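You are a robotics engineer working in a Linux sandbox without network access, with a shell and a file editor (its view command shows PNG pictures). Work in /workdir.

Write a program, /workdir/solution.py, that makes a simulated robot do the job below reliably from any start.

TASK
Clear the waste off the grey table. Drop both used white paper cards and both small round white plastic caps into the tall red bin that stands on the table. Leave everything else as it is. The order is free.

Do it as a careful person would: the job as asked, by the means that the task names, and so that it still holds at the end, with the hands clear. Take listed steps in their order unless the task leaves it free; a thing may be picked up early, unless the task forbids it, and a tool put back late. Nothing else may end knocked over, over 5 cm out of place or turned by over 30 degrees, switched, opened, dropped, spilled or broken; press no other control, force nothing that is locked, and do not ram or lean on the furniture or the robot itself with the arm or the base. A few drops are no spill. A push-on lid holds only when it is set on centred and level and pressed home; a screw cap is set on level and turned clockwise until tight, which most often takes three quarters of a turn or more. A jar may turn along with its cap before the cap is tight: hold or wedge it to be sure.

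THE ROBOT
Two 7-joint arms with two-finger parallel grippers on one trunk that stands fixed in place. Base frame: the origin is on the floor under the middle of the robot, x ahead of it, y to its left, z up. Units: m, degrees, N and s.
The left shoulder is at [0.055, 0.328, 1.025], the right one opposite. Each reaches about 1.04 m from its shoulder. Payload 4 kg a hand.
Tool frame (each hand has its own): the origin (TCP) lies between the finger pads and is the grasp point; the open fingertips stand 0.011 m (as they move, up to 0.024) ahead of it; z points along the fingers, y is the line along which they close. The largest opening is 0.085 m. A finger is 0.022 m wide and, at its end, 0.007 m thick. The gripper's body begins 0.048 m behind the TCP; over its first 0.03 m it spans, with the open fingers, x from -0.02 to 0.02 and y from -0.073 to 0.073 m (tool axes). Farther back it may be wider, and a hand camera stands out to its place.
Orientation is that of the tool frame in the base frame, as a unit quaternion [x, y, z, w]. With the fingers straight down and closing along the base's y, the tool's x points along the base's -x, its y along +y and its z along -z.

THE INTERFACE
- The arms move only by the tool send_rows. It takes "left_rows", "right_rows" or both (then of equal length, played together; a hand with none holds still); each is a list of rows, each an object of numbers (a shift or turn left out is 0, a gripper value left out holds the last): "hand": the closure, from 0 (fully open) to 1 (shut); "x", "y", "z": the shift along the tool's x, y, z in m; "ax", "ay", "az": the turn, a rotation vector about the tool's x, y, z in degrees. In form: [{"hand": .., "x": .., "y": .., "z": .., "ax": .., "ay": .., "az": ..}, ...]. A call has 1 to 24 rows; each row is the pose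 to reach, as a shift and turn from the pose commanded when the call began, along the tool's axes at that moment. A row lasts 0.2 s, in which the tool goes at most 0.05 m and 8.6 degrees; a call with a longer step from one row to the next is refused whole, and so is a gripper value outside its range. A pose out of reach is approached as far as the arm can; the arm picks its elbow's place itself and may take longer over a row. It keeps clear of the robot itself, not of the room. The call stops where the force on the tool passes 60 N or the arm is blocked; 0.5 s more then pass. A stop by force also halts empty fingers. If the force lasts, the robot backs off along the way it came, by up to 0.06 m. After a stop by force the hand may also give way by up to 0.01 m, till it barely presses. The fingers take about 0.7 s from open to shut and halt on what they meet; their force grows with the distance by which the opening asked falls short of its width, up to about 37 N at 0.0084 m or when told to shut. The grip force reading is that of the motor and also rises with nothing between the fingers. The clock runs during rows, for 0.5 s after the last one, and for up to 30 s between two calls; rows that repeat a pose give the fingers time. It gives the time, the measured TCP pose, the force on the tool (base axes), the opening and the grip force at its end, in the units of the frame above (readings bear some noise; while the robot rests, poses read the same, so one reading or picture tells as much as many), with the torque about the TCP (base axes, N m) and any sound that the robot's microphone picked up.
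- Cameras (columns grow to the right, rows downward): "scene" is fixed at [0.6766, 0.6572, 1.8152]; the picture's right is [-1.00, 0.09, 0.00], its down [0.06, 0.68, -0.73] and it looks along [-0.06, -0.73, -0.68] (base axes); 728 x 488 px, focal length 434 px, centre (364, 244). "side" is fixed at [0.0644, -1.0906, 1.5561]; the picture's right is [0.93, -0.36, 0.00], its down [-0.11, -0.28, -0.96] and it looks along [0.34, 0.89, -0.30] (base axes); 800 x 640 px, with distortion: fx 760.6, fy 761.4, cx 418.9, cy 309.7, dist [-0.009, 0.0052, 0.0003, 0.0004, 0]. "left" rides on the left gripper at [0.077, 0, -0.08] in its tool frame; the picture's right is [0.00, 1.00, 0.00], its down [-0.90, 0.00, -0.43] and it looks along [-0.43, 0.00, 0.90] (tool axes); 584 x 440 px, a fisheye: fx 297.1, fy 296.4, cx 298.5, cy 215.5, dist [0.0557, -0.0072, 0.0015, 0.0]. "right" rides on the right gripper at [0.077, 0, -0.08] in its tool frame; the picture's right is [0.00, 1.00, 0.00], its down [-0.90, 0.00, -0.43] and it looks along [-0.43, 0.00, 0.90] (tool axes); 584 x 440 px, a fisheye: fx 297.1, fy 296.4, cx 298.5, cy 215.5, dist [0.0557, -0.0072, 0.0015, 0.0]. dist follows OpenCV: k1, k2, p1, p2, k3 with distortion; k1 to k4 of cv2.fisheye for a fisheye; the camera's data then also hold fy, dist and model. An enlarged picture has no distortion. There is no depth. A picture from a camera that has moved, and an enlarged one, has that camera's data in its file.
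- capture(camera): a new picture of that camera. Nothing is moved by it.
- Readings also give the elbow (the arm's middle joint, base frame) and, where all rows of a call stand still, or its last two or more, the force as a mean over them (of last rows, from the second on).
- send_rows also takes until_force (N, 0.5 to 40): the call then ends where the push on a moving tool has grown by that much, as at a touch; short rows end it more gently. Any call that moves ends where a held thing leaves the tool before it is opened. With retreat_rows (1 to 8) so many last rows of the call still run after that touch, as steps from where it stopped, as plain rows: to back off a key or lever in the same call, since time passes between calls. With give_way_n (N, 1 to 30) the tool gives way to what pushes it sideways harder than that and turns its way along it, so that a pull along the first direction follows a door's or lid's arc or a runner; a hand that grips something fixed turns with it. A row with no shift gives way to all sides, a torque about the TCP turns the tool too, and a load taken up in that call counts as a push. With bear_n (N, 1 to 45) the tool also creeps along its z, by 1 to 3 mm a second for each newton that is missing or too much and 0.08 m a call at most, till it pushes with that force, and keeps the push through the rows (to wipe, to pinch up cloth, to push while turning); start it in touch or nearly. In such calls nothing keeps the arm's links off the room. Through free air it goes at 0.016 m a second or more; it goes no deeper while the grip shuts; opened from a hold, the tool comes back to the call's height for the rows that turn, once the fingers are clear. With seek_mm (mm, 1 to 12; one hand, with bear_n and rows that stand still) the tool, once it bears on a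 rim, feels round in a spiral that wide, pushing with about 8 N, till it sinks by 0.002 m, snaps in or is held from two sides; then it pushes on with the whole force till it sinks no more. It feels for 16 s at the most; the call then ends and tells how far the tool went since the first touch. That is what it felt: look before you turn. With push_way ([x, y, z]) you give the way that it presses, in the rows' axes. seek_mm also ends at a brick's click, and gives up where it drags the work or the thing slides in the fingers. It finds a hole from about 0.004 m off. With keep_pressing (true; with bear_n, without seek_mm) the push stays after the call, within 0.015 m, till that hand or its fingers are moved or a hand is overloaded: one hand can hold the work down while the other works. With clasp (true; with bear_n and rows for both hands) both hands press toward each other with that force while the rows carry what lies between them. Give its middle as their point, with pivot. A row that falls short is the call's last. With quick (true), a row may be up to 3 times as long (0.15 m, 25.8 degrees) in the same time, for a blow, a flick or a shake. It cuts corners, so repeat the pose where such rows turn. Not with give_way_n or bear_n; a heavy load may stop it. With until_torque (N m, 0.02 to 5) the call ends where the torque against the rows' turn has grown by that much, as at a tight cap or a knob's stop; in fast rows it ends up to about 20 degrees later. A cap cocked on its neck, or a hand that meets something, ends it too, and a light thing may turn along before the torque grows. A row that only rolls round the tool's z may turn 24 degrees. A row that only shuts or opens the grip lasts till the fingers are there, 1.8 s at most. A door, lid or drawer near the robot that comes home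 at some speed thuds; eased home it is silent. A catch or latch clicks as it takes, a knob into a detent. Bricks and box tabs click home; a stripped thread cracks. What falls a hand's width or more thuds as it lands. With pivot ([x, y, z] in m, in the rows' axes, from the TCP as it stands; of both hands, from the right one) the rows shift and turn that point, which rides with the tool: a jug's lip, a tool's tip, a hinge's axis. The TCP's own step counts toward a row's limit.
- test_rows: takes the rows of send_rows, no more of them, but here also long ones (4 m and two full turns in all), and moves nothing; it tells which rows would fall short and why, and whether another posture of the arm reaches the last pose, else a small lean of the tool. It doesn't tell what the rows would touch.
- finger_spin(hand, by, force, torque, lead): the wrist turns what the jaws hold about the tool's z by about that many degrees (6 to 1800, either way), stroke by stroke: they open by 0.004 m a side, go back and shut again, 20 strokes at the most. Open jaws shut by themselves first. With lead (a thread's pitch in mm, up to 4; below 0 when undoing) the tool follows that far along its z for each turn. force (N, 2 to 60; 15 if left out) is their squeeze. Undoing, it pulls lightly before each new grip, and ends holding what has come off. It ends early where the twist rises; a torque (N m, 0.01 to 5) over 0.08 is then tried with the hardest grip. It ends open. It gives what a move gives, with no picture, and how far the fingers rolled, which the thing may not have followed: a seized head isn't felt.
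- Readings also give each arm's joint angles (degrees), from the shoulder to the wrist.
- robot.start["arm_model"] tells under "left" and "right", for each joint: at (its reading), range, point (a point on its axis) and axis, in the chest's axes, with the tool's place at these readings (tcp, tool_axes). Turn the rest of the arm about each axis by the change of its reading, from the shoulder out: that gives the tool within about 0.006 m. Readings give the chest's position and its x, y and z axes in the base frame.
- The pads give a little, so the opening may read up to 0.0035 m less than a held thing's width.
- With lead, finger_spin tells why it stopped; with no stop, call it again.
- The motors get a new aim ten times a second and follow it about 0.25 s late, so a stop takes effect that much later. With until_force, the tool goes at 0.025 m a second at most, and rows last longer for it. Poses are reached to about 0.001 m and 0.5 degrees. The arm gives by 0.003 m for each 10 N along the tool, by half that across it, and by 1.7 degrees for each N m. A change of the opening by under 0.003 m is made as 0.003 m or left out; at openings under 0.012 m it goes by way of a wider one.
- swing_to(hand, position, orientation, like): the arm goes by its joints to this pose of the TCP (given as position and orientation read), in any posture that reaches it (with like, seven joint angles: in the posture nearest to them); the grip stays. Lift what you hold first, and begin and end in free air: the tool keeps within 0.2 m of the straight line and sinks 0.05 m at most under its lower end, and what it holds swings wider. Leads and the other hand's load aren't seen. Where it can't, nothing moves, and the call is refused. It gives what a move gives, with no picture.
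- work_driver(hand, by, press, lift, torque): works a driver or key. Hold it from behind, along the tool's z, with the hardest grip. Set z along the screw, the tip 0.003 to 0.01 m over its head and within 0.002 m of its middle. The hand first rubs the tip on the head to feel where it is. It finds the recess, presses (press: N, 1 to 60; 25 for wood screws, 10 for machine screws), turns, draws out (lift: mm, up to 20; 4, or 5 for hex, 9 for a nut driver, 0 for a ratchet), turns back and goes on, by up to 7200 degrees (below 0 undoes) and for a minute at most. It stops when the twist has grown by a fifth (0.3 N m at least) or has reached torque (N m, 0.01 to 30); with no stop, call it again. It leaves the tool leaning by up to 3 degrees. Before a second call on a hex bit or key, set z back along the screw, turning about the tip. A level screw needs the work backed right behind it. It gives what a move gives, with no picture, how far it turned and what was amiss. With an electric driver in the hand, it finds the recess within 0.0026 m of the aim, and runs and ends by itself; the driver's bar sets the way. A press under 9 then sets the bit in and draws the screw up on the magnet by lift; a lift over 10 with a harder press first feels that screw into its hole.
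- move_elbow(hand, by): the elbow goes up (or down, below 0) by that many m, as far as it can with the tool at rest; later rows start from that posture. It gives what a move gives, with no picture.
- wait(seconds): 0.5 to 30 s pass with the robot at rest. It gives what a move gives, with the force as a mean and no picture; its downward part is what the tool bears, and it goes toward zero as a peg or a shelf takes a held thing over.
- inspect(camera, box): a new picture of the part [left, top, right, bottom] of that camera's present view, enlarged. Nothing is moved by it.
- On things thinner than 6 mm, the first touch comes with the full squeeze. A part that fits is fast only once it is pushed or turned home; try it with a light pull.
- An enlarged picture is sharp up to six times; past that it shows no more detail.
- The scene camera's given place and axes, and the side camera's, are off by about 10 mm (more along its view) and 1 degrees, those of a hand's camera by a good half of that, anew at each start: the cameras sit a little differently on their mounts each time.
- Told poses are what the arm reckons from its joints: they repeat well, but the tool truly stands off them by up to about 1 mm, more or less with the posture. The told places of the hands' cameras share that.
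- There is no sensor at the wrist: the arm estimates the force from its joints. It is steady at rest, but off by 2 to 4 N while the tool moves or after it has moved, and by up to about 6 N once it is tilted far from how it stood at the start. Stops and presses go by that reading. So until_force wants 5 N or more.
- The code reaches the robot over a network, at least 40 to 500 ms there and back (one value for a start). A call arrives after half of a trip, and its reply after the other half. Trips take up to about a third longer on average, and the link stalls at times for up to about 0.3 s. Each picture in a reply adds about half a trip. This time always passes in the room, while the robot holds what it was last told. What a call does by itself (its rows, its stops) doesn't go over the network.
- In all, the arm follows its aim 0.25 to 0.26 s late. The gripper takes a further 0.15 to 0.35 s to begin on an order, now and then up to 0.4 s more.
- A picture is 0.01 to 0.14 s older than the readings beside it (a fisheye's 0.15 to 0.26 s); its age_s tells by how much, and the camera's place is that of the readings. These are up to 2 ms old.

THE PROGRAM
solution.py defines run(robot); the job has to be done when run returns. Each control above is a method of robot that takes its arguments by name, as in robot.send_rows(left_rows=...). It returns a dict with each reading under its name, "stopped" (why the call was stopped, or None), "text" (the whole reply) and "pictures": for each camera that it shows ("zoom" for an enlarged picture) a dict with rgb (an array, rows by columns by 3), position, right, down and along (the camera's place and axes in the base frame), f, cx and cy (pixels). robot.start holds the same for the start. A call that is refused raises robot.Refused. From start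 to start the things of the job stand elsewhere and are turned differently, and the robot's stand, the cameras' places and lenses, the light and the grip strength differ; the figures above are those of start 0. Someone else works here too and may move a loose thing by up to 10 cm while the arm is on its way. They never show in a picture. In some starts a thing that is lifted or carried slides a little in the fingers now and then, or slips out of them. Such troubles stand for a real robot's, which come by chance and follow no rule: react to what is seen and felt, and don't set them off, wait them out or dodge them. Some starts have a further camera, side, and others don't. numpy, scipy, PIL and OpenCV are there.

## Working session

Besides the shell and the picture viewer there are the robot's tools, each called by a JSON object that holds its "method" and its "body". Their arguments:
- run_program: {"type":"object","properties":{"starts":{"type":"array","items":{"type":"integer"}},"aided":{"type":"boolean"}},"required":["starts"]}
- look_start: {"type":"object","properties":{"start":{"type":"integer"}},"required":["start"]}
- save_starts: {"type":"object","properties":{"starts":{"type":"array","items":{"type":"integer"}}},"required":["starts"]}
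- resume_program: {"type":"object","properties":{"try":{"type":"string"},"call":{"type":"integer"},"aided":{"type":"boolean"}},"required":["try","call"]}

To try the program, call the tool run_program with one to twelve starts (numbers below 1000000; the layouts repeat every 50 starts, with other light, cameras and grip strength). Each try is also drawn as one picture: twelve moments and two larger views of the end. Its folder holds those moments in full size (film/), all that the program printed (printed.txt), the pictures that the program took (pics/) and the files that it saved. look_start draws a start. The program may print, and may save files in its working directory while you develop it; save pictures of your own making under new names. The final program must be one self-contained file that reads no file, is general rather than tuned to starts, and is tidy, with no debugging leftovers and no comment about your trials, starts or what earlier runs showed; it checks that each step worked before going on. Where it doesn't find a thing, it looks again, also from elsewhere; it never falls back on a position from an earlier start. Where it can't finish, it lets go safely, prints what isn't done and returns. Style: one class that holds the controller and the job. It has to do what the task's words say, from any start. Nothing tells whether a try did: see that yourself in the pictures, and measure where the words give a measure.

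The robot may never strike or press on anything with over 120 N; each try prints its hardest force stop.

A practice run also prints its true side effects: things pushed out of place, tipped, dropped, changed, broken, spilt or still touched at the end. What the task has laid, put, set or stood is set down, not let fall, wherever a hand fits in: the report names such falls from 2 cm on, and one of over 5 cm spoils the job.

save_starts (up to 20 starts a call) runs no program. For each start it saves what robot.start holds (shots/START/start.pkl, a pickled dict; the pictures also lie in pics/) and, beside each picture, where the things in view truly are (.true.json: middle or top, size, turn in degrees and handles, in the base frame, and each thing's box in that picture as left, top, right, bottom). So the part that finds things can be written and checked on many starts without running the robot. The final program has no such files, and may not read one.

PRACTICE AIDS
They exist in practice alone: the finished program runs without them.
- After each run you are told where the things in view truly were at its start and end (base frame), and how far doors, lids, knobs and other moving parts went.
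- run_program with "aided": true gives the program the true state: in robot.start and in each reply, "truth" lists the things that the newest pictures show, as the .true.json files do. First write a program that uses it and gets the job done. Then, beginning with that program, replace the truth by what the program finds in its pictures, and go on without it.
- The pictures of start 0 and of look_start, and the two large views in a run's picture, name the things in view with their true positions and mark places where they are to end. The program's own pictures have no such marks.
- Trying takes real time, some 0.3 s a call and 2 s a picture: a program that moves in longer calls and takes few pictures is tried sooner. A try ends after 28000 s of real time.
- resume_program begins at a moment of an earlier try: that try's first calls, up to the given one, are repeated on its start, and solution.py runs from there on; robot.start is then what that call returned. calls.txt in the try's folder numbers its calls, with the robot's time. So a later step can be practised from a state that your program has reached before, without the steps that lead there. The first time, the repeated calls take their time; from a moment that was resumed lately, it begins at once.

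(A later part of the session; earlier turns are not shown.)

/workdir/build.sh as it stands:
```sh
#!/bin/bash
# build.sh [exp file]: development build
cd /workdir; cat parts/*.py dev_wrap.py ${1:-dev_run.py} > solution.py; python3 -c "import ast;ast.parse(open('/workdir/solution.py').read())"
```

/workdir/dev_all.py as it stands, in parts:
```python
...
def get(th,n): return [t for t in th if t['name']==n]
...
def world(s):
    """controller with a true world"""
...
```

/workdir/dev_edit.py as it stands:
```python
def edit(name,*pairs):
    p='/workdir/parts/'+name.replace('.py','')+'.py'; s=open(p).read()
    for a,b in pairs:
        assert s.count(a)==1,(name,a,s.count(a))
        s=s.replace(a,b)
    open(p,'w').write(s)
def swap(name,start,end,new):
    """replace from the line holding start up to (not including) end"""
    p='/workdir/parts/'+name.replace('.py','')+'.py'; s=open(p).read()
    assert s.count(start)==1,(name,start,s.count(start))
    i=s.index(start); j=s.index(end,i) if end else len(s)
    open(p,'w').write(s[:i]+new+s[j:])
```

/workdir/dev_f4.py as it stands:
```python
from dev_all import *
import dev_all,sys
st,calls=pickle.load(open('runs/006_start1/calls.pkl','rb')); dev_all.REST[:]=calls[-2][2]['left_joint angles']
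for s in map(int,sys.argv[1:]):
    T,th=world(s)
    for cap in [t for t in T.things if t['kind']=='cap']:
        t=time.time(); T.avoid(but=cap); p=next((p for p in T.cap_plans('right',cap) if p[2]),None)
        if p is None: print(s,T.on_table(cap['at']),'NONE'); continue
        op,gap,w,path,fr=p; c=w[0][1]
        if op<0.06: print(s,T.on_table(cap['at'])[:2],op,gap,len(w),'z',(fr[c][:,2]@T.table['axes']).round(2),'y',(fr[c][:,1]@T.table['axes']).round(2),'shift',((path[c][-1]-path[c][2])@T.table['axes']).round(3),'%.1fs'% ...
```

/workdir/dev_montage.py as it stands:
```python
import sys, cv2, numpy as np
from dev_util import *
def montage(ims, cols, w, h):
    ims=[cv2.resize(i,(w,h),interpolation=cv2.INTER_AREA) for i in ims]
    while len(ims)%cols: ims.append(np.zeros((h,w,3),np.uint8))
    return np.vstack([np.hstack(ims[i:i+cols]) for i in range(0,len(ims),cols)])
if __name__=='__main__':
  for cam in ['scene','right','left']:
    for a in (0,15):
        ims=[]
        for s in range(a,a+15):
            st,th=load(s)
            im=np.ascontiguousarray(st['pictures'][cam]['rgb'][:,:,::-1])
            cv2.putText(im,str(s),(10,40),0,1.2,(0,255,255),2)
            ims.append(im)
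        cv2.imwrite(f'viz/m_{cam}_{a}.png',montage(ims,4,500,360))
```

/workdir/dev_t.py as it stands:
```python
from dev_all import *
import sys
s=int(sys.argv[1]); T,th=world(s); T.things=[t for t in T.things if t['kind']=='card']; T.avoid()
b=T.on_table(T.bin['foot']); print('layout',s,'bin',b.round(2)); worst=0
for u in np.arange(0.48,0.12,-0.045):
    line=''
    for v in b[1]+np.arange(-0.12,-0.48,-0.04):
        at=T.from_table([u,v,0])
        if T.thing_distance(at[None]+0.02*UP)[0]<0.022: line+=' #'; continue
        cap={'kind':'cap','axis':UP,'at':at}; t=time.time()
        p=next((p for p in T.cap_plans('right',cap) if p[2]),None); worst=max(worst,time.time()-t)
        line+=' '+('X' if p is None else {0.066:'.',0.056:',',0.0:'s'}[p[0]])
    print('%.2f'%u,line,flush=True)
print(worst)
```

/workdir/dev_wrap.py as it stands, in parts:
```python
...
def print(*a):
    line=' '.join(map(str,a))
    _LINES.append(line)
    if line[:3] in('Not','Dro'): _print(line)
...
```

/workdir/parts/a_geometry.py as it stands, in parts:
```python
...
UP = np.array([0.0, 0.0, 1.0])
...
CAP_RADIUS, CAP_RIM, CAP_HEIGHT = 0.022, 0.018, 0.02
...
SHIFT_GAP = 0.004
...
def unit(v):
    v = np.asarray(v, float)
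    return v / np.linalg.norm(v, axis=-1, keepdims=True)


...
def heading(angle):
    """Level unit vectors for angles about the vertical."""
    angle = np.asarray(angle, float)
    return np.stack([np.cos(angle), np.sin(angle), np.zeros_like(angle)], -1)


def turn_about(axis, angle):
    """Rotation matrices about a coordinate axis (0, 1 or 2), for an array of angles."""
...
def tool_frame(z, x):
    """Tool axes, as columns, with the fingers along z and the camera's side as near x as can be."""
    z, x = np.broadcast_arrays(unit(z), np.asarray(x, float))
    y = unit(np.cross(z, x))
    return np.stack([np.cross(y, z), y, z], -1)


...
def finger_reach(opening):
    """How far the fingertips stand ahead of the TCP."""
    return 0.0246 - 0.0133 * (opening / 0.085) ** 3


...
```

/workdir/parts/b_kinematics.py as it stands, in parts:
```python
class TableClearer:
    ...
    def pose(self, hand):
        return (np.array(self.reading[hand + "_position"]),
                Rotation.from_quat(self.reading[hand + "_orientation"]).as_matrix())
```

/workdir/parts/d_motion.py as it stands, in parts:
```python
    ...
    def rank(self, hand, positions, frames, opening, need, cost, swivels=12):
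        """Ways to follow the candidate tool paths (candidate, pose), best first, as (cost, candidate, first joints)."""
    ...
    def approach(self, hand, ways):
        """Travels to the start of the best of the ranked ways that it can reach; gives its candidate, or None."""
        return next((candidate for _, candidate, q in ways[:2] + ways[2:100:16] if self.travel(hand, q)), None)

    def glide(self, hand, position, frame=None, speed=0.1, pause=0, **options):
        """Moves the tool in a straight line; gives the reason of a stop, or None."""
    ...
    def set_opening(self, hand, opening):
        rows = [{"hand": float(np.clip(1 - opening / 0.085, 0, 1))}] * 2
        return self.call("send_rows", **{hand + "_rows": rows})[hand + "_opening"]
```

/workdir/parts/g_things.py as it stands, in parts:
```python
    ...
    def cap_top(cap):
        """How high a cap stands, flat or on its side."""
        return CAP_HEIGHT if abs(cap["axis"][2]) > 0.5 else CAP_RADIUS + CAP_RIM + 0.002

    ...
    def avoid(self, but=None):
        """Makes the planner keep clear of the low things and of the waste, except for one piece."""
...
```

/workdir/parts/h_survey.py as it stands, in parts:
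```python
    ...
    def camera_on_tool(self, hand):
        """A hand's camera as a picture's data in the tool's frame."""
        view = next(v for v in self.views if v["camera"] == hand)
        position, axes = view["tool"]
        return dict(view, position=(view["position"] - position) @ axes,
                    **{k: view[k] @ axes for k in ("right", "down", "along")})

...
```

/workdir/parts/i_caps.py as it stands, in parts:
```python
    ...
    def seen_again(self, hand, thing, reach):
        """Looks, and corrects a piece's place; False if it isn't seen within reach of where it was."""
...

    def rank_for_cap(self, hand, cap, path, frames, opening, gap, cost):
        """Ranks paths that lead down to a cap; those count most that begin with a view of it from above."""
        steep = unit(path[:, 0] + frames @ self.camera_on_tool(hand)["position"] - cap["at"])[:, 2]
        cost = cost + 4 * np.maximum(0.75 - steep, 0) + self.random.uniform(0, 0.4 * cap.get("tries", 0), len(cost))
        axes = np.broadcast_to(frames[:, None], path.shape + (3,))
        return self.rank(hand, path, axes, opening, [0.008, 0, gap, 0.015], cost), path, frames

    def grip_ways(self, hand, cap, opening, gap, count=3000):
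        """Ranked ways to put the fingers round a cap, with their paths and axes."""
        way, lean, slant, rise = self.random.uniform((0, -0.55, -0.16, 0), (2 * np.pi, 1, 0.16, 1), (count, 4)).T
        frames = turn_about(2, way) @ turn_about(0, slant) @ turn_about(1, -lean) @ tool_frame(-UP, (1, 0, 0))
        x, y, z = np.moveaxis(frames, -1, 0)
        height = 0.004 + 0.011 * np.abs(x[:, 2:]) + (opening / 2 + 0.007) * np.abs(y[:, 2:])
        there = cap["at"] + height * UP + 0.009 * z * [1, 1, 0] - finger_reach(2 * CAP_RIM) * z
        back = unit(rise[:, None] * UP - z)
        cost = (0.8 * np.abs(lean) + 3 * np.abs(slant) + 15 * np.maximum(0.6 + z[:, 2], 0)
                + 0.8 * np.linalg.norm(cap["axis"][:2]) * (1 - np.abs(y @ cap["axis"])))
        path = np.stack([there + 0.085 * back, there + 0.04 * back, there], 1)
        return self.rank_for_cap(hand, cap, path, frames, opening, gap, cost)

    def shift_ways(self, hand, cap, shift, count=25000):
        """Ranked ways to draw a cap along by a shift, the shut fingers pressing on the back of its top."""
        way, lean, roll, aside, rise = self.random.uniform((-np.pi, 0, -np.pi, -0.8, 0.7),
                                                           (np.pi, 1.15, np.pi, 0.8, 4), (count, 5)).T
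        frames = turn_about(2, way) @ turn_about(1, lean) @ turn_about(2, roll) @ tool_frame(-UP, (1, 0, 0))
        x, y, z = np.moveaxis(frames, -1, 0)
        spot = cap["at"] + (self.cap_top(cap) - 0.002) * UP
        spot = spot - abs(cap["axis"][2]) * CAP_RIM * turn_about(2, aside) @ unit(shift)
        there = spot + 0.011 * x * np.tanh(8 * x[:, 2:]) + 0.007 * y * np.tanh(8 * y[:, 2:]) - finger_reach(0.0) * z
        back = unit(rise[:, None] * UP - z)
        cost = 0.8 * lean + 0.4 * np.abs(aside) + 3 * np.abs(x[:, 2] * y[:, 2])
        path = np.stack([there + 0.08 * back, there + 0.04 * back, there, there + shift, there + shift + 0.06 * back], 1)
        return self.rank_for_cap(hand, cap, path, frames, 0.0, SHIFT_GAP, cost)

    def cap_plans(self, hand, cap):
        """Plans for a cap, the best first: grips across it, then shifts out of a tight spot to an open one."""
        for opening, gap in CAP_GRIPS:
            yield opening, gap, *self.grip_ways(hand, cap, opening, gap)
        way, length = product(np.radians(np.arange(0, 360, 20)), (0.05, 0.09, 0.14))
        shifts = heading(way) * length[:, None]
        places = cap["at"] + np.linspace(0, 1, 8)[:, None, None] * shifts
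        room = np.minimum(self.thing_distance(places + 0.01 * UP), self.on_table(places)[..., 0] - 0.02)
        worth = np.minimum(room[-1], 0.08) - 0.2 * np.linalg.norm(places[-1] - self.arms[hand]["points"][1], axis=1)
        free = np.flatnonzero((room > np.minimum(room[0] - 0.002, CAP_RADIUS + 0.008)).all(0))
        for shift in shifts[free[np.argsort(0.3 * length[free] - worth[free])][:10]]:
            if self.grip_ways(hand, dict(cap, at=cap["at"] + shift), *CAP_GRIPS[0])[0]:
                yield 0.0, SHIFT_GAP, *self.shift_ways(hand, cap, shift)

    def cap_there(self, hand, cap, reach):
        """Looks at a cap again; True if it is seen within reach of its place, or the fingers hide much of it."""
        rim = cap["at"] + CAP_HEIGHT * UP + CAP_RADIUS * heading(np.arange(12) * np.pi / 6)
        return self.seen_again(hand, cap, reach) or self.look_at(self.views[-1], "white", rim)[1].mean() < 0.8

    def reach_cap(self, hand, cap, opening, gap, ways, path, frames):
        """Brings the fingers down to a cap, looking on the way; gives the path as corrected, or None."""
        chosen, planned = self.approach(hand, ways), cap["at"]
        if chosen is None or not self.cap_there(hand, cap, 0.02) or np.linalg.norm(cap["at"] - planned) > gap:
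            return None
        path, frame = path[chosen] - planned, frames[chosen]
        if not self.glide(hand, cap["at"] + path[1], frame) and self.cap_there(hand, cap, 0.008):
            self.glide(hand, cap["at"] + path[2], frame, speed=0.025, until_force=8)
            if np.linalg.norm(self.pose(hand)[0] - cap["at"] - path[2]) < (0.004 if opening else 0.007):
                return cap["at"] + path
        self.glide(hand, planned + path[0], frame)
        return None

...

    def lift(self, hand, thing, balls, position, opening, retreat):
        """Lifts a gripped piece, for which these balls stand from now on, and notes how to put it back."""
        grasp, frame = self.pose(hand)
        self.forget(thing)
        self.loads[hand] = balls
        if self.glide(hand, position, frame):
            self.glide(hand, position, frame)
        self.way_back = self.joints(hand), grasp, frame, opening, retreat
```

```bash
cd /workdir && cat > dev_w.py <<'E'
from dev_all import *
T,th=world(1); cap=[t for t in T.things if t['kind']=='cap' and t['at'][0]>0.8][0]; T.avoid(but=cap); print(cap['at'])
g=T.grip_ways; s=T.shift_ways
def G(h,c,*a):
    r=g(h,c,*a); print('grip',(c['at']-cap['at']).round(3),len(r[0])); return r
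T.grip_ways=G
for p in T.cap_plans('right',cap): print('   plan',p[0],len(p[2]))
for a in (-110,-90,-70):
  for L in (0.05,0.09):
    t=time.time(); w,path,fr=T.shift_ways('right',cap,L*heading(np.radians(a))); print(a,L,len(w),'%.1f'%(time.time()-t), fr[w[0][1]].T[1:].round(2).tolist() if w else '')
E
python3 dev_w.py
```

```text
[ 0.854 -0.23   0.84 ]
grip [0. 0. 0.] 0
   plan 0.066 0
grip [0. 0. 0.] 0
   plan 0.056 0
grip [ 0.025 -0.043  0.   ] 0
grip [ 0.038 -0.032  0.   ] 0
grip [0.038 0.032 0.   ] 0
grip [ 0.047 -0.017  0.   ] 0
grip [0.047 0.017 0.   ] 0
grip [0.05 0.   0.  ] 0
grip [ 0.016 -0.089  0.   ] 1062
   plan 0.0 0
grip [0.025 0.043 0.   ] 0
grip [ 0.009 -0.049  0.   ] 0
grip [-0.009  0.049  0.   ] 0
-110 0.05 106 0.3 [[0.15, -0.52, -0.84], [0.33, 0.83, -0.46]]
-110 0.09 53 0.3 [[-0.06, -0.51, -0.86], [0.36, 0.79, -0.49]]
-90 0.05 0 0.3 
-90 0.09 0 0.3 
-70 0.05 0 0.3 
-70 0.09 0 0.3 
```

```bash
cd /workdir && python3 - <<'E'
from dev_edit import *
swap('i_caps','    def rank_for_cap(self','    def grip_ways(self','''    def rank_for_cap(self, hand, cap, path, frames, opening, gap, cost):
        """Ranks paths that lead down to a cap; those count most that begin with a view of it from above."""
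        steep = unit(path[:, 0] + frames[:, 0] @ self.camera_on_tool(hand)["position"] - cap["at"])[:, 2]
        cost = cost + 4 * np.maximum(0.75 - steep, 0) + self.random.uniform(0, 0.4 * cap.get("tries", 0), len(cost))
        return self.rank(hand, path, frames, opening, [0.008, 0, gap, 0.015], cost), path, frames

''')
edit('i_caps',('''        return self.rank_for_cap(hand, cap, path, frames, opening, gap, cost)
''','''        return self.rank_for_cap(hand, cap, path, np.repeat(frames[:, None], 3, 1), opening, gap, cost)
'''))
swap('i_caps','    def shift_ways(self','    def cap_plans(self','''    def shift_ways(self, hand, cap, shift, count=30000):
        """Ranked ways to draw a cap along by a shift, the shut fingers pressing on the back of its top."""
        way, roll, aside, turn = (self.random.uniform(-1, 1, (count, 4)) * (np.pi, np.pi, 0.8, 0.3)).T
        lean, rise = self.random.uniform((0, 0.7), (1.15, 4), (count, 2)).T
        first = turn_about(2, way) @ turn_about(1, lean) @ turn_about(2, roll) @ tool_frame(-UP, (1, 0, 0))
        frames = np.stack([first] * 3 + [turn_about(2, turn) @ first] * 2, 1)
        x, y, z = np.moveaxis(frames, -1, 0)
        spot = cap["at"] + (self.cap_top(cap) - 0.002) * UP
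        spot = spot - abs(cap["axis"][2]) * CAP_RIM * turn_about(2, aside) @ unit(shift)
        edge = finger_reach(0.0) * z - 0.011 * x * np.tanh(8 * x[..., 2:]) - 0.007 * y * np.tanh(8 * y[..., 2:])
        back = np.array([[0.08], [0.04], [0], [0], [0.06]]) * unit(rise[:, None, None] * UP - z)
        path = spot[:, None] - edge + back + np.array([[0], [0], [0], [1], [1]]) * shift
        cost = 0.8 * lean + 0.4 * np.abs(aside) + 0.5 * np.abs(turn) + 3 * np.abs(first[:, 2, 0] * first[:, 2, 1])
        return self.rank_for_cap(hand, cap, path, frames, 0.0, SHIFT_GAP, cost)

''')
edit('i_caps',('np.argsort(0.3 * length[free] - worth[free])][:10]]','np.argsort(0.2 * length[free] - worth[free])][:20]]'))
swap('i_caps','    def reach_cap(self','    def lift(self','''    def reach_cap(self, hand, cap, gap, path, frame):
        """Brings the fingers down a path to a cap, looking on the way; gives the path as corrected, or None."""
        planned = cap["at"]
        if not self.cap_there(hand, cap, 0.02) or np.linalg.norm(cap["at"] - planned) > gap:
            return None
        if not self.glide(hand, path[1] + cap["at"] - planned, frame) and self.cap_there(hand, cap, 0.008):
            corrected = path + cap["at"] - planned
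            self.glide(hand, corrected[2], frame, speed=0.025, until_force=8)
            if np.linalg.norm(self.pose(hand)[0] - corrected[2]) < 0.005:
                return corrected
        self.glide(hand, path[0], frame)
        return None

    def grip_cap(self, hand, cap, opening, path):
        """Shuts the fingers on a cap and lifts it; False if they come up empty."""
        if self.set_opening(hand, 0.0) > 0.012:
            self.lift(hand, cap, [(0, 0, 0.016, 0.028)], path[0], opening, path[:1])
            return True
        self.set_opening(hand, opening)
        self.glide(hand, path[0])
        return False

    def shift_cap(self, hand, cap, path, frames):
        """Draws along the cap that the fingers rest on; False unless it is then seen where it should be."""
        self.glide(hand, path[3], frames[3], speed=0.04, pause=2, bear_n=7, push_way=(-UP @ frames[2]).tolist())
        cap["at"] = cap["at"] + (self.pose(hand)[0] - path[2]) * [1, 1, 0]
        self.glide(hand, self.pose(hand)[0] + path[4] - path[3])
        return self.seen_again(hand, cap, 0.035)

    def take_cap(self, hand, cap):
        """Picks a cap up, if need be from a better spot; False if that failed, None if this hand has no way to it."""
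        for _ in range(3):
            self.avoid(but=cap)
            plan = next((plan for plan in self.cap_plans(hand, cap) if plan[2]), None)
            self.avoid()
            if plan is None:
                return None
            opening, gap, ways, paths, frames = plan
            self.set_opening(hand, opening)
            chosen = self.approach(hand, ways)
            path = None if chosen is None else self.reach_cap(hand, cap, gap, paths[chosen], frames[chosen, 0])
            if path is None:
                return False
            if opening:
                return self.grip_cap(hand, cap, opening, path)
            if not self.shift_cap(hand, cap, path, frames[chosen]):
                break
        return False

''')
E
sed -i 's/fr\[w\[0\]\[1\]\].T/fr[w[0][1],0].T/' dev_w.py; sed -i 's/fr\[c\]\[/fr[c,0][/g' dev_f4.py; python3 dev_w.py; python3 dev_f4.py 1 1 1
export OMP_NUM_THREADS=1; (timeout 450 python3 dev_t.py 1 > /tmp/t1; ) & (timeout 450 python3 dev_t.py 3 >/tmp/t3) ; wait; cat /tmp/t1 /tmp/t3
```

```text
[ 0.854 -0.23   0.84 ]
grip [0. 0. 0.] 0
   plan 0.066 0
grip [0. 0. 0.] 0
   plan 0.056 0
grip [ 0.025 -0.043  0.   ] 0
grip [ 0.038 -0.032  0.   ] 0
grip [0.038 0.032 0.   ] 0
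grip [ 0.047 -0.017  0.   ] 0
grip [0.047 0.017 0.   ] 0
grip [0.05 0.   0.  ] 0
grip [ 0.016 -0.089  0.   ] 1062
   plan 0.0 16
grip [-0.024 -0.138  0.   ] 7653
   plan 0.0 3
grip [0.025 0.043 0.   ] 0
grip [ 0.045 -0.078  0.   ] 1252
   plan 0.0 0
grip [ 0.009 -0.049  0.   ] 0
grip [-0.009  0.049  0.   ] 0
grip [ 0.069 -0.058  0.   ] 705
   plan 0.0 0
grip [-0.016 -0.089  0.   ] 946
   plan 0.0 0
grip [0.009 0.049 0.   ] 0
grip [ 0.024 -0.138  0.   ] 5741
   plan 0.0 21
grip [ 0.085 -0.031  0.   ] 447
   plan 0.0 0
grip [-0.025  0.043  0.   ] 0
grip [0.069 0.058 0.   ] 0
grip [0.085 0.031 0.   ] 17
   plan 0.0 0
-110 0.05 0 0.3 
-110 0.09 16 0.3 [[-0.0, -0.46, -0.89], [0.36, 0.83, -0.43]]
-90 0.05 17 0.3 [[0.07, -0.5, -0.86], [0.32, 0.83, -0.45]]
-90 0.09 0 0.3 
-70 0.05 0 0.3 
-70 0.09 0 0.3 
1 [ 0.404 -0.23 ] 0.0 0.004 16 z [ 0.32  0.74 -0.59] y [ 0.22 -0.66 -0.72] shift [-0.025 -0.106  0.057] 3.5s
1 [ 0.404 -0.23 ] 0.0 0.004 16 z [ 0.32  0.74 -0.59] y [ 0.22 -0.66 -0.72] shift [-0.025 -0.106  0.057] 3.6s
1 [ 0.404 -0.23 ] 0.0 0.004 16 z [ 0.32  0.74 -0.59] y [ 0.22 -0.66 -0.72] shift [-0.025 -0.106  0.057] 4.0s
layout 1 bin [0.31 0.01 0.  ]
0.48  X s , . . . . . .
0.43  # X X s , . . . .
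0.39  # X X s s . . . .
0.35  # X X # # . . . .
0.30  # s s # # , . . .
0.26  # , . . , s s , .
0.21  # . . . . , # X ,
0.17  . . . . . s # # #
37.04161357879639
layout 3 bin [ 0.35 -0.04  0.  ]
0.48  X s , . . . . . .
0.43  # X s s , . . . .
0.39  # X X s s . . . .
0.35  # s s # # , . . .
0.30  # s s # # , , . .
0.26  # . . . , s s s .
0.21  # . . . . . # X ,
0.17  . . . . . , # # #
35.04497146606445
```

```bash
cd /workdir && ./build.sh && wc -l parts/*.py solution.py
```

```text
   209 parts/a_geometry.py
   117 parts/b_kinematics.py
    78 parts/c_planning.py
   129 parts/d_motion.py
   215 parts/e_seeing.py
   163 parts/f_cards.py
   228 parts/g_things.py
   262 parts/h_survey.py
   127 parts/i_caps.py
   156 parts/j_cards.py
   106 parts/k_carry.py
    81 parts/l_job.py
  1919 solution.py
  3790 total
```

```bash
cd /workdir && cat parts/a_geometry.py parts/i_caps.py
```

```text
"""Clears two paper cards and two plastic caps off a table into the tall red bin on it.

The table is surveyed with the hand cameras and every move is planned against what was seen.
A cap is pinched from above.  A card is drawn part way over the table's edge and then taken by
its faces.  Each thing is looked at again before it is touched, and the table is surveyed until
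nothing is left on it.
"""
import cv2
import numpy as np
from scipy import ndimage, optimize
from scipy.spatial import cKDTree
from scipy.spatial.transform import Rotation

UP = np.array([0.0, 0.0, 1.0])

# How many cards there are to clear away, and how many caps.
PIECES = 2
# How often one piece is tried at the most, and how many goes there are in all.
MOST_TRIES, MOST_ROUNDS = 5, 30

# Sizes of the things, in m.
CARD_HALF = np.array([0.0635, 0.038])
CARD_THICKNESS = 0.0015
TABLE_LENGTH, TABLE_DEPTH = 1.2, 0.6
CAP_RADIUS, CAP_RIM, CAP_HEIGHT = 0.022, 0.018, 0.02
BIN_HEIGHT, BIN_HALF_TOP, BIN_HALF_FOOT, BIN_CORNER = 0.42, 0.15, 0.122, 0.025
BOTTLE_RADIUS, BOTTLE_HEIGHT = 0.034, 0.191
JUG_RADIUS, JUG_FOOT, JUG_HEIGHT, JUG_HANDLE = 0.06, 0.048, 0.145, 0.09
# Outlines of the round things: heights, and the radius at each.
BOTTLE_SHAPE = ((0.0, 0.13, 0.168, BOTTLE_HEIGHT), (BOTTLE_RADIUS, BOTTLE_RADIUS, 0.018, 0.018))
JUG_SHAPE = ((0.0, JUG_HEIGHT), (JUG_FOOT, JUG_RADIUS))

# Grips across a cap, a roomy and a tight one: the opening, and the gap kept to other things.
CAP_GRIPS = ((0.066, 0.015), (0.056, 0.008))
# The gap kept to other things while a cap is drawn out of a tight spot.
SHIFT_GAP = 0.004
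# A card is pinched with the fingers this far open, their tips this far outside the table's edge.
PINCH_OPENING, EDGE_GAP = 0.035, 0.007

# Gaps kept while travelling: hand to table, fingers to table, arm to things, arm to robot.
TRAVEL_GAPS = np.array([0.04, 0.035, 0.04, 0.025])
JOINT_WEIGHTS = np.array([1.0, 1.0, 0.8, 0.8, 0.5, 0.5, 0.25])

# The arm as balls: link, centre in the frame of the link's joint (arm stretched upward, y toward
# the robot's outer side), radius.
ARM_BALLS = [
    (0, 0, -0.005, 0.05, 0.05), (0, 0, -0.025, 0.128, 0.052),
    (1, 0, 0.025, 0.0, 0.052), (1, 0, 0.03, 0.06, 0.043), (1, 0, 0.022, 0.12, 0.045), (1, 0, 0.008, 0.18, 0.048),
    (2, 0, 0.0, 0.02, 0.048), (2, 0, 0.012, 0.08, 0.046), (2, 0, 0.02, 0.14, 0.043), (2, 0, 0.02, 0.21, 0.052),
    (3, 0, -0.025, 0.0, 0.052), (3, 0, -0.03, 0.06, 0.041), (3, 0, -0.022, 0.12, 0.039), (3, 0, -0.008, 0.18, 0.04),
    (4, 0, 0.0, 0.02, 0.04), (4, 0, 0.018, 0.06, 0.04), (4, 0, 0.028, 0.106, 0.042),
    (5, 0, -0.028, 0.0, 0.042), (5, 0, -0.018, 0.045, 0.04), (5, 0, 0.0, 0.085, 0.04),
]
# The hand without its fingers, in the tool frame: centre, radius.
HAND_BALLS = [
    (0, 0, -0.185, 0.041), (0, 0, -0.148, 0.041), (0, 0, -0.112, 0.041), (0, -0.014, -0.078, 0.028),
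    (0, 0.014, -0.078, 0.028),
    (-0.04, 0, -0.135, 0.021), (-0.04, 0, -0.105, 0.021), (0.058, 0, -0.105, 0.016), (0.083, 0, -0.092, 0.021),
    (0.062, -0.03, -0.147, 0.022), (0.062, 0, -0.147, 0.024), (0.062, 0.03, -0.147, 0.022),
]


def unit(v):
    v = np.asarray(v, float)
    return v / np.linalg.norm(v, axis=-1, keepdims=True)


def wrap(angle, period=2 * np.pi):
    return (angle + period / 2) % period - period / 2


def heading(angle):
    """Level unit vectors for angles about the vertical."""
    angle = np.asarray(angle, float)
    return np.stack([np.cos(angle), np.sin(angle), np.zeros_like(angle)], -1)


def turn_about(axis, angle):
    """Rotation matrices about a coordinate axis (0, 1 or 2), for an array of angles."""
    angle = np.asarray(angle, float)
    i, j = (axis + 1) % 3, (axis + 2) % 3
    m = np.zeros(angle.shape + (3, 3))
    m[..., axis, axis] = 1
    m[..., i, i] = m[..., j, j] = np.cos(angle)
    m[..., j, i] = np.sin(angle)
    m[..., i, j] = -m[..., j, i]
    return m


def tool_frame(z, x):
    """Tool axes, as columns, with the fingers along z and the camera's side as near x as can be."""
    z, x = np.broadcast_arrays(unit(z), np.asarray(x, float))
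    y = unit(np.cross(z, x))
    return np.stack([np.cross(y, z), y, z], -1)


def product(*lists):
    """All combinations of the lists' values, one flat array for each list."""
    return [g.ravel() for g in np.meshgrid(*lists, indexing="ij")]


def joint_distance(a, b):
    return np.linalg.norm((a - b) * JOINT_WEIGHTS, axis=-1)


def finger_reach(opening):
    """How far the fingertips stand ahead of the TCP."""
    return 0.0246 - 0.0133 * (opening / 0.085) ** 3


def finger_balls(opening):
    tip, half = finger_reach(opening), opening / 2
    knuckle = 0.045 + 0.012 * opening / 0.085
    balls = []
    for side in (-1, 1):
        for x in (-0.006, 0.006):
            balls += [(x, side * (half + 0.0035), tip - back, 0.0055) for back in (0.0055, 0.016)]
        balls += [(0, side * (half + 0.007), tip - 0.03, 0.013), (0, side * (half + 0.014), tip - 0.048, 0.018),
                  (0, side * (half + 0.014 + knuckle) / 2, -0.052, 0.02), (0, side * knuckle, -0.078, 0.02)]
    return balls


def box_distance(points, low, high):
    d = np.maximum(np.asarray(low) - points, points - np.asarray(high))
    return np.linalg.norm(np.maximum(d, 0), axis=-1) + np.minimum(d.max(-1), 0)


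def segment_distance(points, a, b):
    a, b = np.asarray(a, float), np.asarray(b, float)
    share = np.clip((points - a) @ (b - a) / max((b - a) @ (b - a), 1e-12), 0, 1)
    return np.linalg.norm(points - a - share[..., None] * (b - a), axis=-1)


def unblocked(directions, centres, radii):
    """Which sight lines from the origin miss all the balls, other than those right at the origin."""
    span = np.linalg.norm(centres, axis=1)
    apart = span > 0.05
    return (directions @ unit(centres[apart]).T < np.sqrt(np.maximum(1 - (radii / span)[apart] ** 2, 0))).all(-1)


def card_border(long_count, short_count):
    """Points along a card's four sides, in its own frame, and the sides' outward directions."""
    points, normals = [], []
    for axis, count in ((1, long_count), (0, short_count)):
        for sign in (1, -1):
            normal = sign * np.eye(3)[axis]
            for share in (np.arange(count) + 0.5) / count * 1.8 - 0.9:
                points.append(normal * CARD_HALF[axis] + np.eye(3)[1 - axis] * share * CARD_HALF[1 - axis])
                normals.append(normal)
    return np.array(points), np.array(normals)


def project(picture, points):
    """Pixels (column, row) of base-frame points, and whether they fall inside the picture."""
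    d = np.asarray(points, float) - picture["position"]
    x, y, z = d @ picture["right"], d @ picture["down"], d @ picture["along"]
    k = picture.get("dist")
    if picture.get("model") == "fisheye":
        r = np.maximum(np.hypot(x, y), 1e-9)
        t = np.arctan2(r, z)
        t2 = t * t
        scale = t * (1 + t2 * (k[0] + t2 * (k[1] + t2 * (k[2] + t2 * k[3])))) / r
        x, y, ahead = x * scale, y * scale, t < 1.02
    else:
        ahead = z > 0.02
        x, y = x / np.maximum(z, 0.02), y / np.maximum(z, 0.02)
        if k is not None:
            r2 = np.minimum(x * x + y * y, 2.0)
            scale = 1 + r2 * (k[0] + r2 * (k[1] + r2 * k[4]))
            x, y = (x * scale + 2 * k[2] * x * y + k[3] * (r2 + 2 * x * x),
                    y * scale + 2 * k[3] * x * y + k[2] * (r2 + 2 * y * y))
    u, v = picture["cx"] + picture["f"] * x, picture["cy"] + picture.get("fy", picture["f"]) * y
    rows, columns = picture["rgb"].shape[:2]
    return np.stack([u, v], -1), ahead & (u >= 1) & (u <= columns - 2) & (v >= 1) & (v <= rows - 2)


def rays(picture, pixels):
    """Unit directions in the base frame through pixels (column, row)."""
    pixels = np.asarray(pixels, float)
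    x = (pixels[..., 0] - picture["cx"]) / picture["f"]
    y = (pixels[..., 1] - picture["cy"]) / picture.get("fy", picture["f"])
    k, z = picture.get("dist"), np.ones_like(x)
    if picture.get("model") == "fisheye":
        r = np.maximum(np.hypot(x, y), 1e-9)
        t = r
        for _ in range(6):
            t2 = t * t
            t = r / (1 + t2 * (k[0] + t2 * (k[1] + t2 * (k[2] + t2 * k[3]))))
        x, y, z = x * np.sin(t) / r, y * np.sin(t) / r, np.cos(t)
    elif k is not None:
        r2 = x * x + y * y
        scale = 1 + r2 * (k[0] + r2 * (k[1] + r2 * k[4]))
        x, y = x / scale, y / scale
    return unit(x[..., None] * picture["right"] + y[..., None] * picture["down"] + z[..., None] * picture["along"])


def on_level(picture, pixels, height):
    """Where the rays through pixels meet the level plane at that height."""
    d = rays(picture, pixels)
    return picture["position"] + d * ((height - picture["position"][2]) / np.minimum(d[..., 2], -1e-3))[..., None]


def sample(image, pixels):
    """Bilinear samples of an image at an array of pixels (column, row)."""
    flat = np.asarray(pixels, np.float32).reshape(-1, 2)
    padded = np.pad(flat, ((0, -len(flat) % 512), (0, 0))).reshape(-1, 512, 2)
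    values = cv2.remap(image, padded, None, cv2.INTER_LINEAR, borderMode=cv2.BORDER_REPLICATE)
    return values.reshape((-1,) + image.shape[2:])[:len(flat)].reshape(np.shape(pixels)[:-1] + image.shape[2:])


    # ------------------------------------------------------------------ taking a cap

    def seen_again(self, hand, thing, reach):
        """Looks, and corrects a piece's place; False if it isn't seen within reach of where it was."""
        place = thing["at"]
        view = self.look(hand)
        near = [s for s in view["seen"] if s["kind"] == thing["kind"] and np.linalg.norm(s["at"] - place) < reach]
        if near:
            thing.update(min(near, key=lambda s: np.linalg.norm(s["at"] - place)))
            self.things = [t for t in self.things if t is not thing and np.linalg.norm(t["at"] - thing["at"]) > 0.025]
            self.things.append(thing)
        return bool(near)

    def forget(self, thing):
        self.things = [t for t in self.things if t is not thing]

    def rank_for_cap(self, hand, cap, path, frames, opening, gap, cost):
        """Ranks paths that lead down to a cap; those count most that begin with a view of it from above."""
        steep = unit(path[:, 0] + frames[:, 0] @ self.camera_on_tool(hand)["position"] - cap["at"])[:, 2]
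        cost = cost + 4 * np.maximum(0.75 - steep, 0) + self.random.uniform(0, 0.4 * cap.get("tries", 0), len(cost))
        return self.rank(hand, path, frames, opening, [0.008, 0, gap, 0.015], cost), path, frames

    def grip_ways(self, hand, cap, opening, gap, count=3000):
        """Ranked ways to put the fingers round a cap, with their paths and axes."""
        way, lean, slant, rise = self.random.uniform((0, -0.55, -0.16, 0), (2 * np.pi, 1, 0.16, 1), (count, 4)).T
        frames = turn_about(2, way) @ turn_about(0, slant) @ turn_about(1, -lean) @ tool_frame(-UP, (1, 0, 0))
        x, y, z = np.moveaxis(frames, -1, 0)
        height = 0.004 + 0.011 * np.abs(x[:, 2:]) + (opening / 2 + 0.007) * np.abs(y[:, 2:])
        there = cap["at"] + height * UP + 0.009 * z * [1, 1, 0] - finger_reach(2 * CAP_RIM) * z
        back = unit(rise[:, None] * UP - z)
        cost = (0.8 * np.abs(lean) + 3 * np.abs(slant) + 15 * np.maximum(0.6 + z[:, 2], 0)
                + 0.8 * np.linalg.norm(cap["axis"][:2]) * (1 - np.abs(y @ cap["axis"])))
        path = np.stack([there + 0.085 * back, there + 0.04 * back, there], 1)
        return self.rank_for_cap(hand, cap, path, np.repeat(frames[:, None], 3, 1), opening, gap, cost)

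    def shift_ways(self, hand, cap, shift, count=30000):
        """Ranked ways to draw a cap along by a shift, the shut fingers pressing on the back of its top."""
        way, roll, aside, turn = (self.random.uniform(-1, 1, (count, 4)) * (np.pi, np.pi, 0.8, 0.3)).T
        lean, rise = self.random.uniform((0, 0.7), (1.15, 4), (count, 2)).T
        first = turn_about(2, way) @ turn_about(1, lean) @ turn_about(2, roll) @ tool_frame(-UP, (1, 0, 0))
        frames = np.stack([first] * 3 + [turn_about(2, turn) @ first] * 2, 1)
        x, y, z = np.moveaxis(frames, -1, 0)
        spot = cap["at"] + (self.cap_top(cap) - 0.002) * UP
        spot = spot - abs(cap["axis"][2]) * CAP_RIM * turn_about(2, aside) @ unit(shift)
        edge = finger_reach(0.0) * z - 0.011 * x * np.tanh(8 * x[..., 2:]) - 0.007 * y * np.tanh(8 * y[..., 2:])
        back = np.array([[0.08], [0.04], [0], [0], [0.06]]) * unit(rise[:, None, None] * UP - z)
        path = spot[:, None] - edge + back + np.array([[0], [0], [0], [1], [1]]) * shift
        cost = 0.8 * lean + 0.4 * np.abs(aside) + 0.5 * np.abs(turn) + 3 * np.abs(first[:, 2, 0] * first[:, 2, 1])
        return self.rank_for_cap(hand, cap, path, frames, 0.0, SHIFT_GAP, cost)

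    def cap_plans(self, hand, cap):
        """Plans for a cap, the best first: grips across it, then shifts out of a tight spot to an open one."""
        for opening, gap in CAP_GRIPS:
            yield opening, gap, *self.grip_ways(hand, cap, opening, gap)
        way, length = product(np.radians(np.arange(0, 360, 20)), (0.05, 0.09, 0.14))
        shifts = heading(way) * length[:, None]
        places = cap["at"] + np.linspace(0, 1, 8)[:, None, None] * shifts
        room = np.minimum(self.thing_distance(places + 0.01 * UP), self.on_table(places)[..., 0] - 0.02)
        worth = np.minimum(room[-1], 0.08) - 0.2 * np.linalg.norm(places[-1] - self.arms[hand]["points"][1], axis=1)
        free = np.flatnonzero((room > np.minimum(room[0] - 0.002, CAP_RADIUS + 0.008)).all(0))
        for shift in shifts[free[np.argsort(0.2 * length[free] - worth[free])][:20]]:
            if self.grip_ways(hand, dict(cap, at=cap["at"] + shift), *CAP_GRIPS[0])[0]:
                yield 0.0, SHIFT_GAP, *self.shift_ways(hand, cap, shift)

    def cap_there(self, hand, cap, reach):
        """Looks at a cap again; True if it is seen within reach of its place, or the fingers hide much of it."""
        rim = cap["at"] + CAP_HEIGHT * UP + CAP_RADIUS * heading(np.arange(12) * np.pi / 6)
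        return self.seen_again(hand, cap, reach) or self.look_at(self.views[-1], "white", rim)[1].mean() < 0.8

    def reach_cap(self, hand, cap, gap, path, frame):
        """Brings the fingers down a path to a cap, looking on the way; gives the path as corrected, or None."""
        planned = cap["at"]
        if not self.cap_there(hand, cap, 0.02) or np.linalg.norm(cap["at"] - planned) > gap:
            return None
        if not self.glide(hand, path[1] + cap["at"] - planned, frame) and self.cap_there(hand, cap, 0.008):
            corrected = path + cap["at"] - planned
            self.glide(hand, corrected[2], frame, speed=0.025, until_force=8)
            if np.linalg.norm(self.pose(hand)[0] - corrected[2]) < 0.005:
                return corrected
        self.glide(hand, path[0], frame)
        return None

    def grip_cap(self, hand, cap, opening, path):
        """Shuts the fingers on a cap and lifts it; False if they come up empty."""
        if self.set_opening(hand, 0.0) > 0.012:
            self.lift(hand, cap, [(0, 0, 0.016, 0.028)], path[0], opening, path[:1])
            return True
        self.set_opening(hand, opening)
        self.glide(hand, path[0])
        return False

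    def shift_cap(self, hand, cap, path, frames):
        """Draws along the cap that the fingers rest on; False unless it is then seen where it should be."""
        self.glide(hand, path[3], frames[3], speed=0.04, pause=2, bear_n=7, push_way=(-UP @ frames[2]).tolist())
        cap["at"] = cap["at"] + (self.pose(hand)[0] - path[2]) * [1, 1, 0]
        self.glide(hand, self.pose(hand)[0] + path[4] - path[3])
        return self.seen_again(hand, cap, 0.035)

    def take_cap(self, hand, cap):
        """Picks a cap up, if need be from a better spot; False if that failed, None if this hand has no way to it."""
        for _ in range(3):
            self.avoid(but=cap)
            plan = next((plan for plan in self.cap_plans(hand, cap) if plan[2]), None)
            self.avoid()
            if plan is None:
                return None
            opening, gap, ways, paths, frames = plan
            self.set_opening(hand, opening)
            chosen = self.approach(hand, ways)
            path = None if chosen is None else self.reach_cap(hand, cap, gap, paths[chosen], frames[chosen, 0])
            if path is None:
                return False
            if opening:
                return self.grip_cap(hand, cap, opening, path)
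            if not self.shift_cap(hand, cap, path, frames[chosen]):
                break
        return False

    def lift(self, hand, thing, balls, position, opening, retreat):
        """Lifts a gripped piece, for which these balls stand from now on, and notes how to put it back."""
        grasp, frame = self.pose(hand)
        self.forget(thing)
        self.loads[hand] = balls
        if self.glide(hand, position, frame):
            self.glide(hand, position, frame)
        self.way_back = self.joints(hand), grasp, frame, opening, retreat
```

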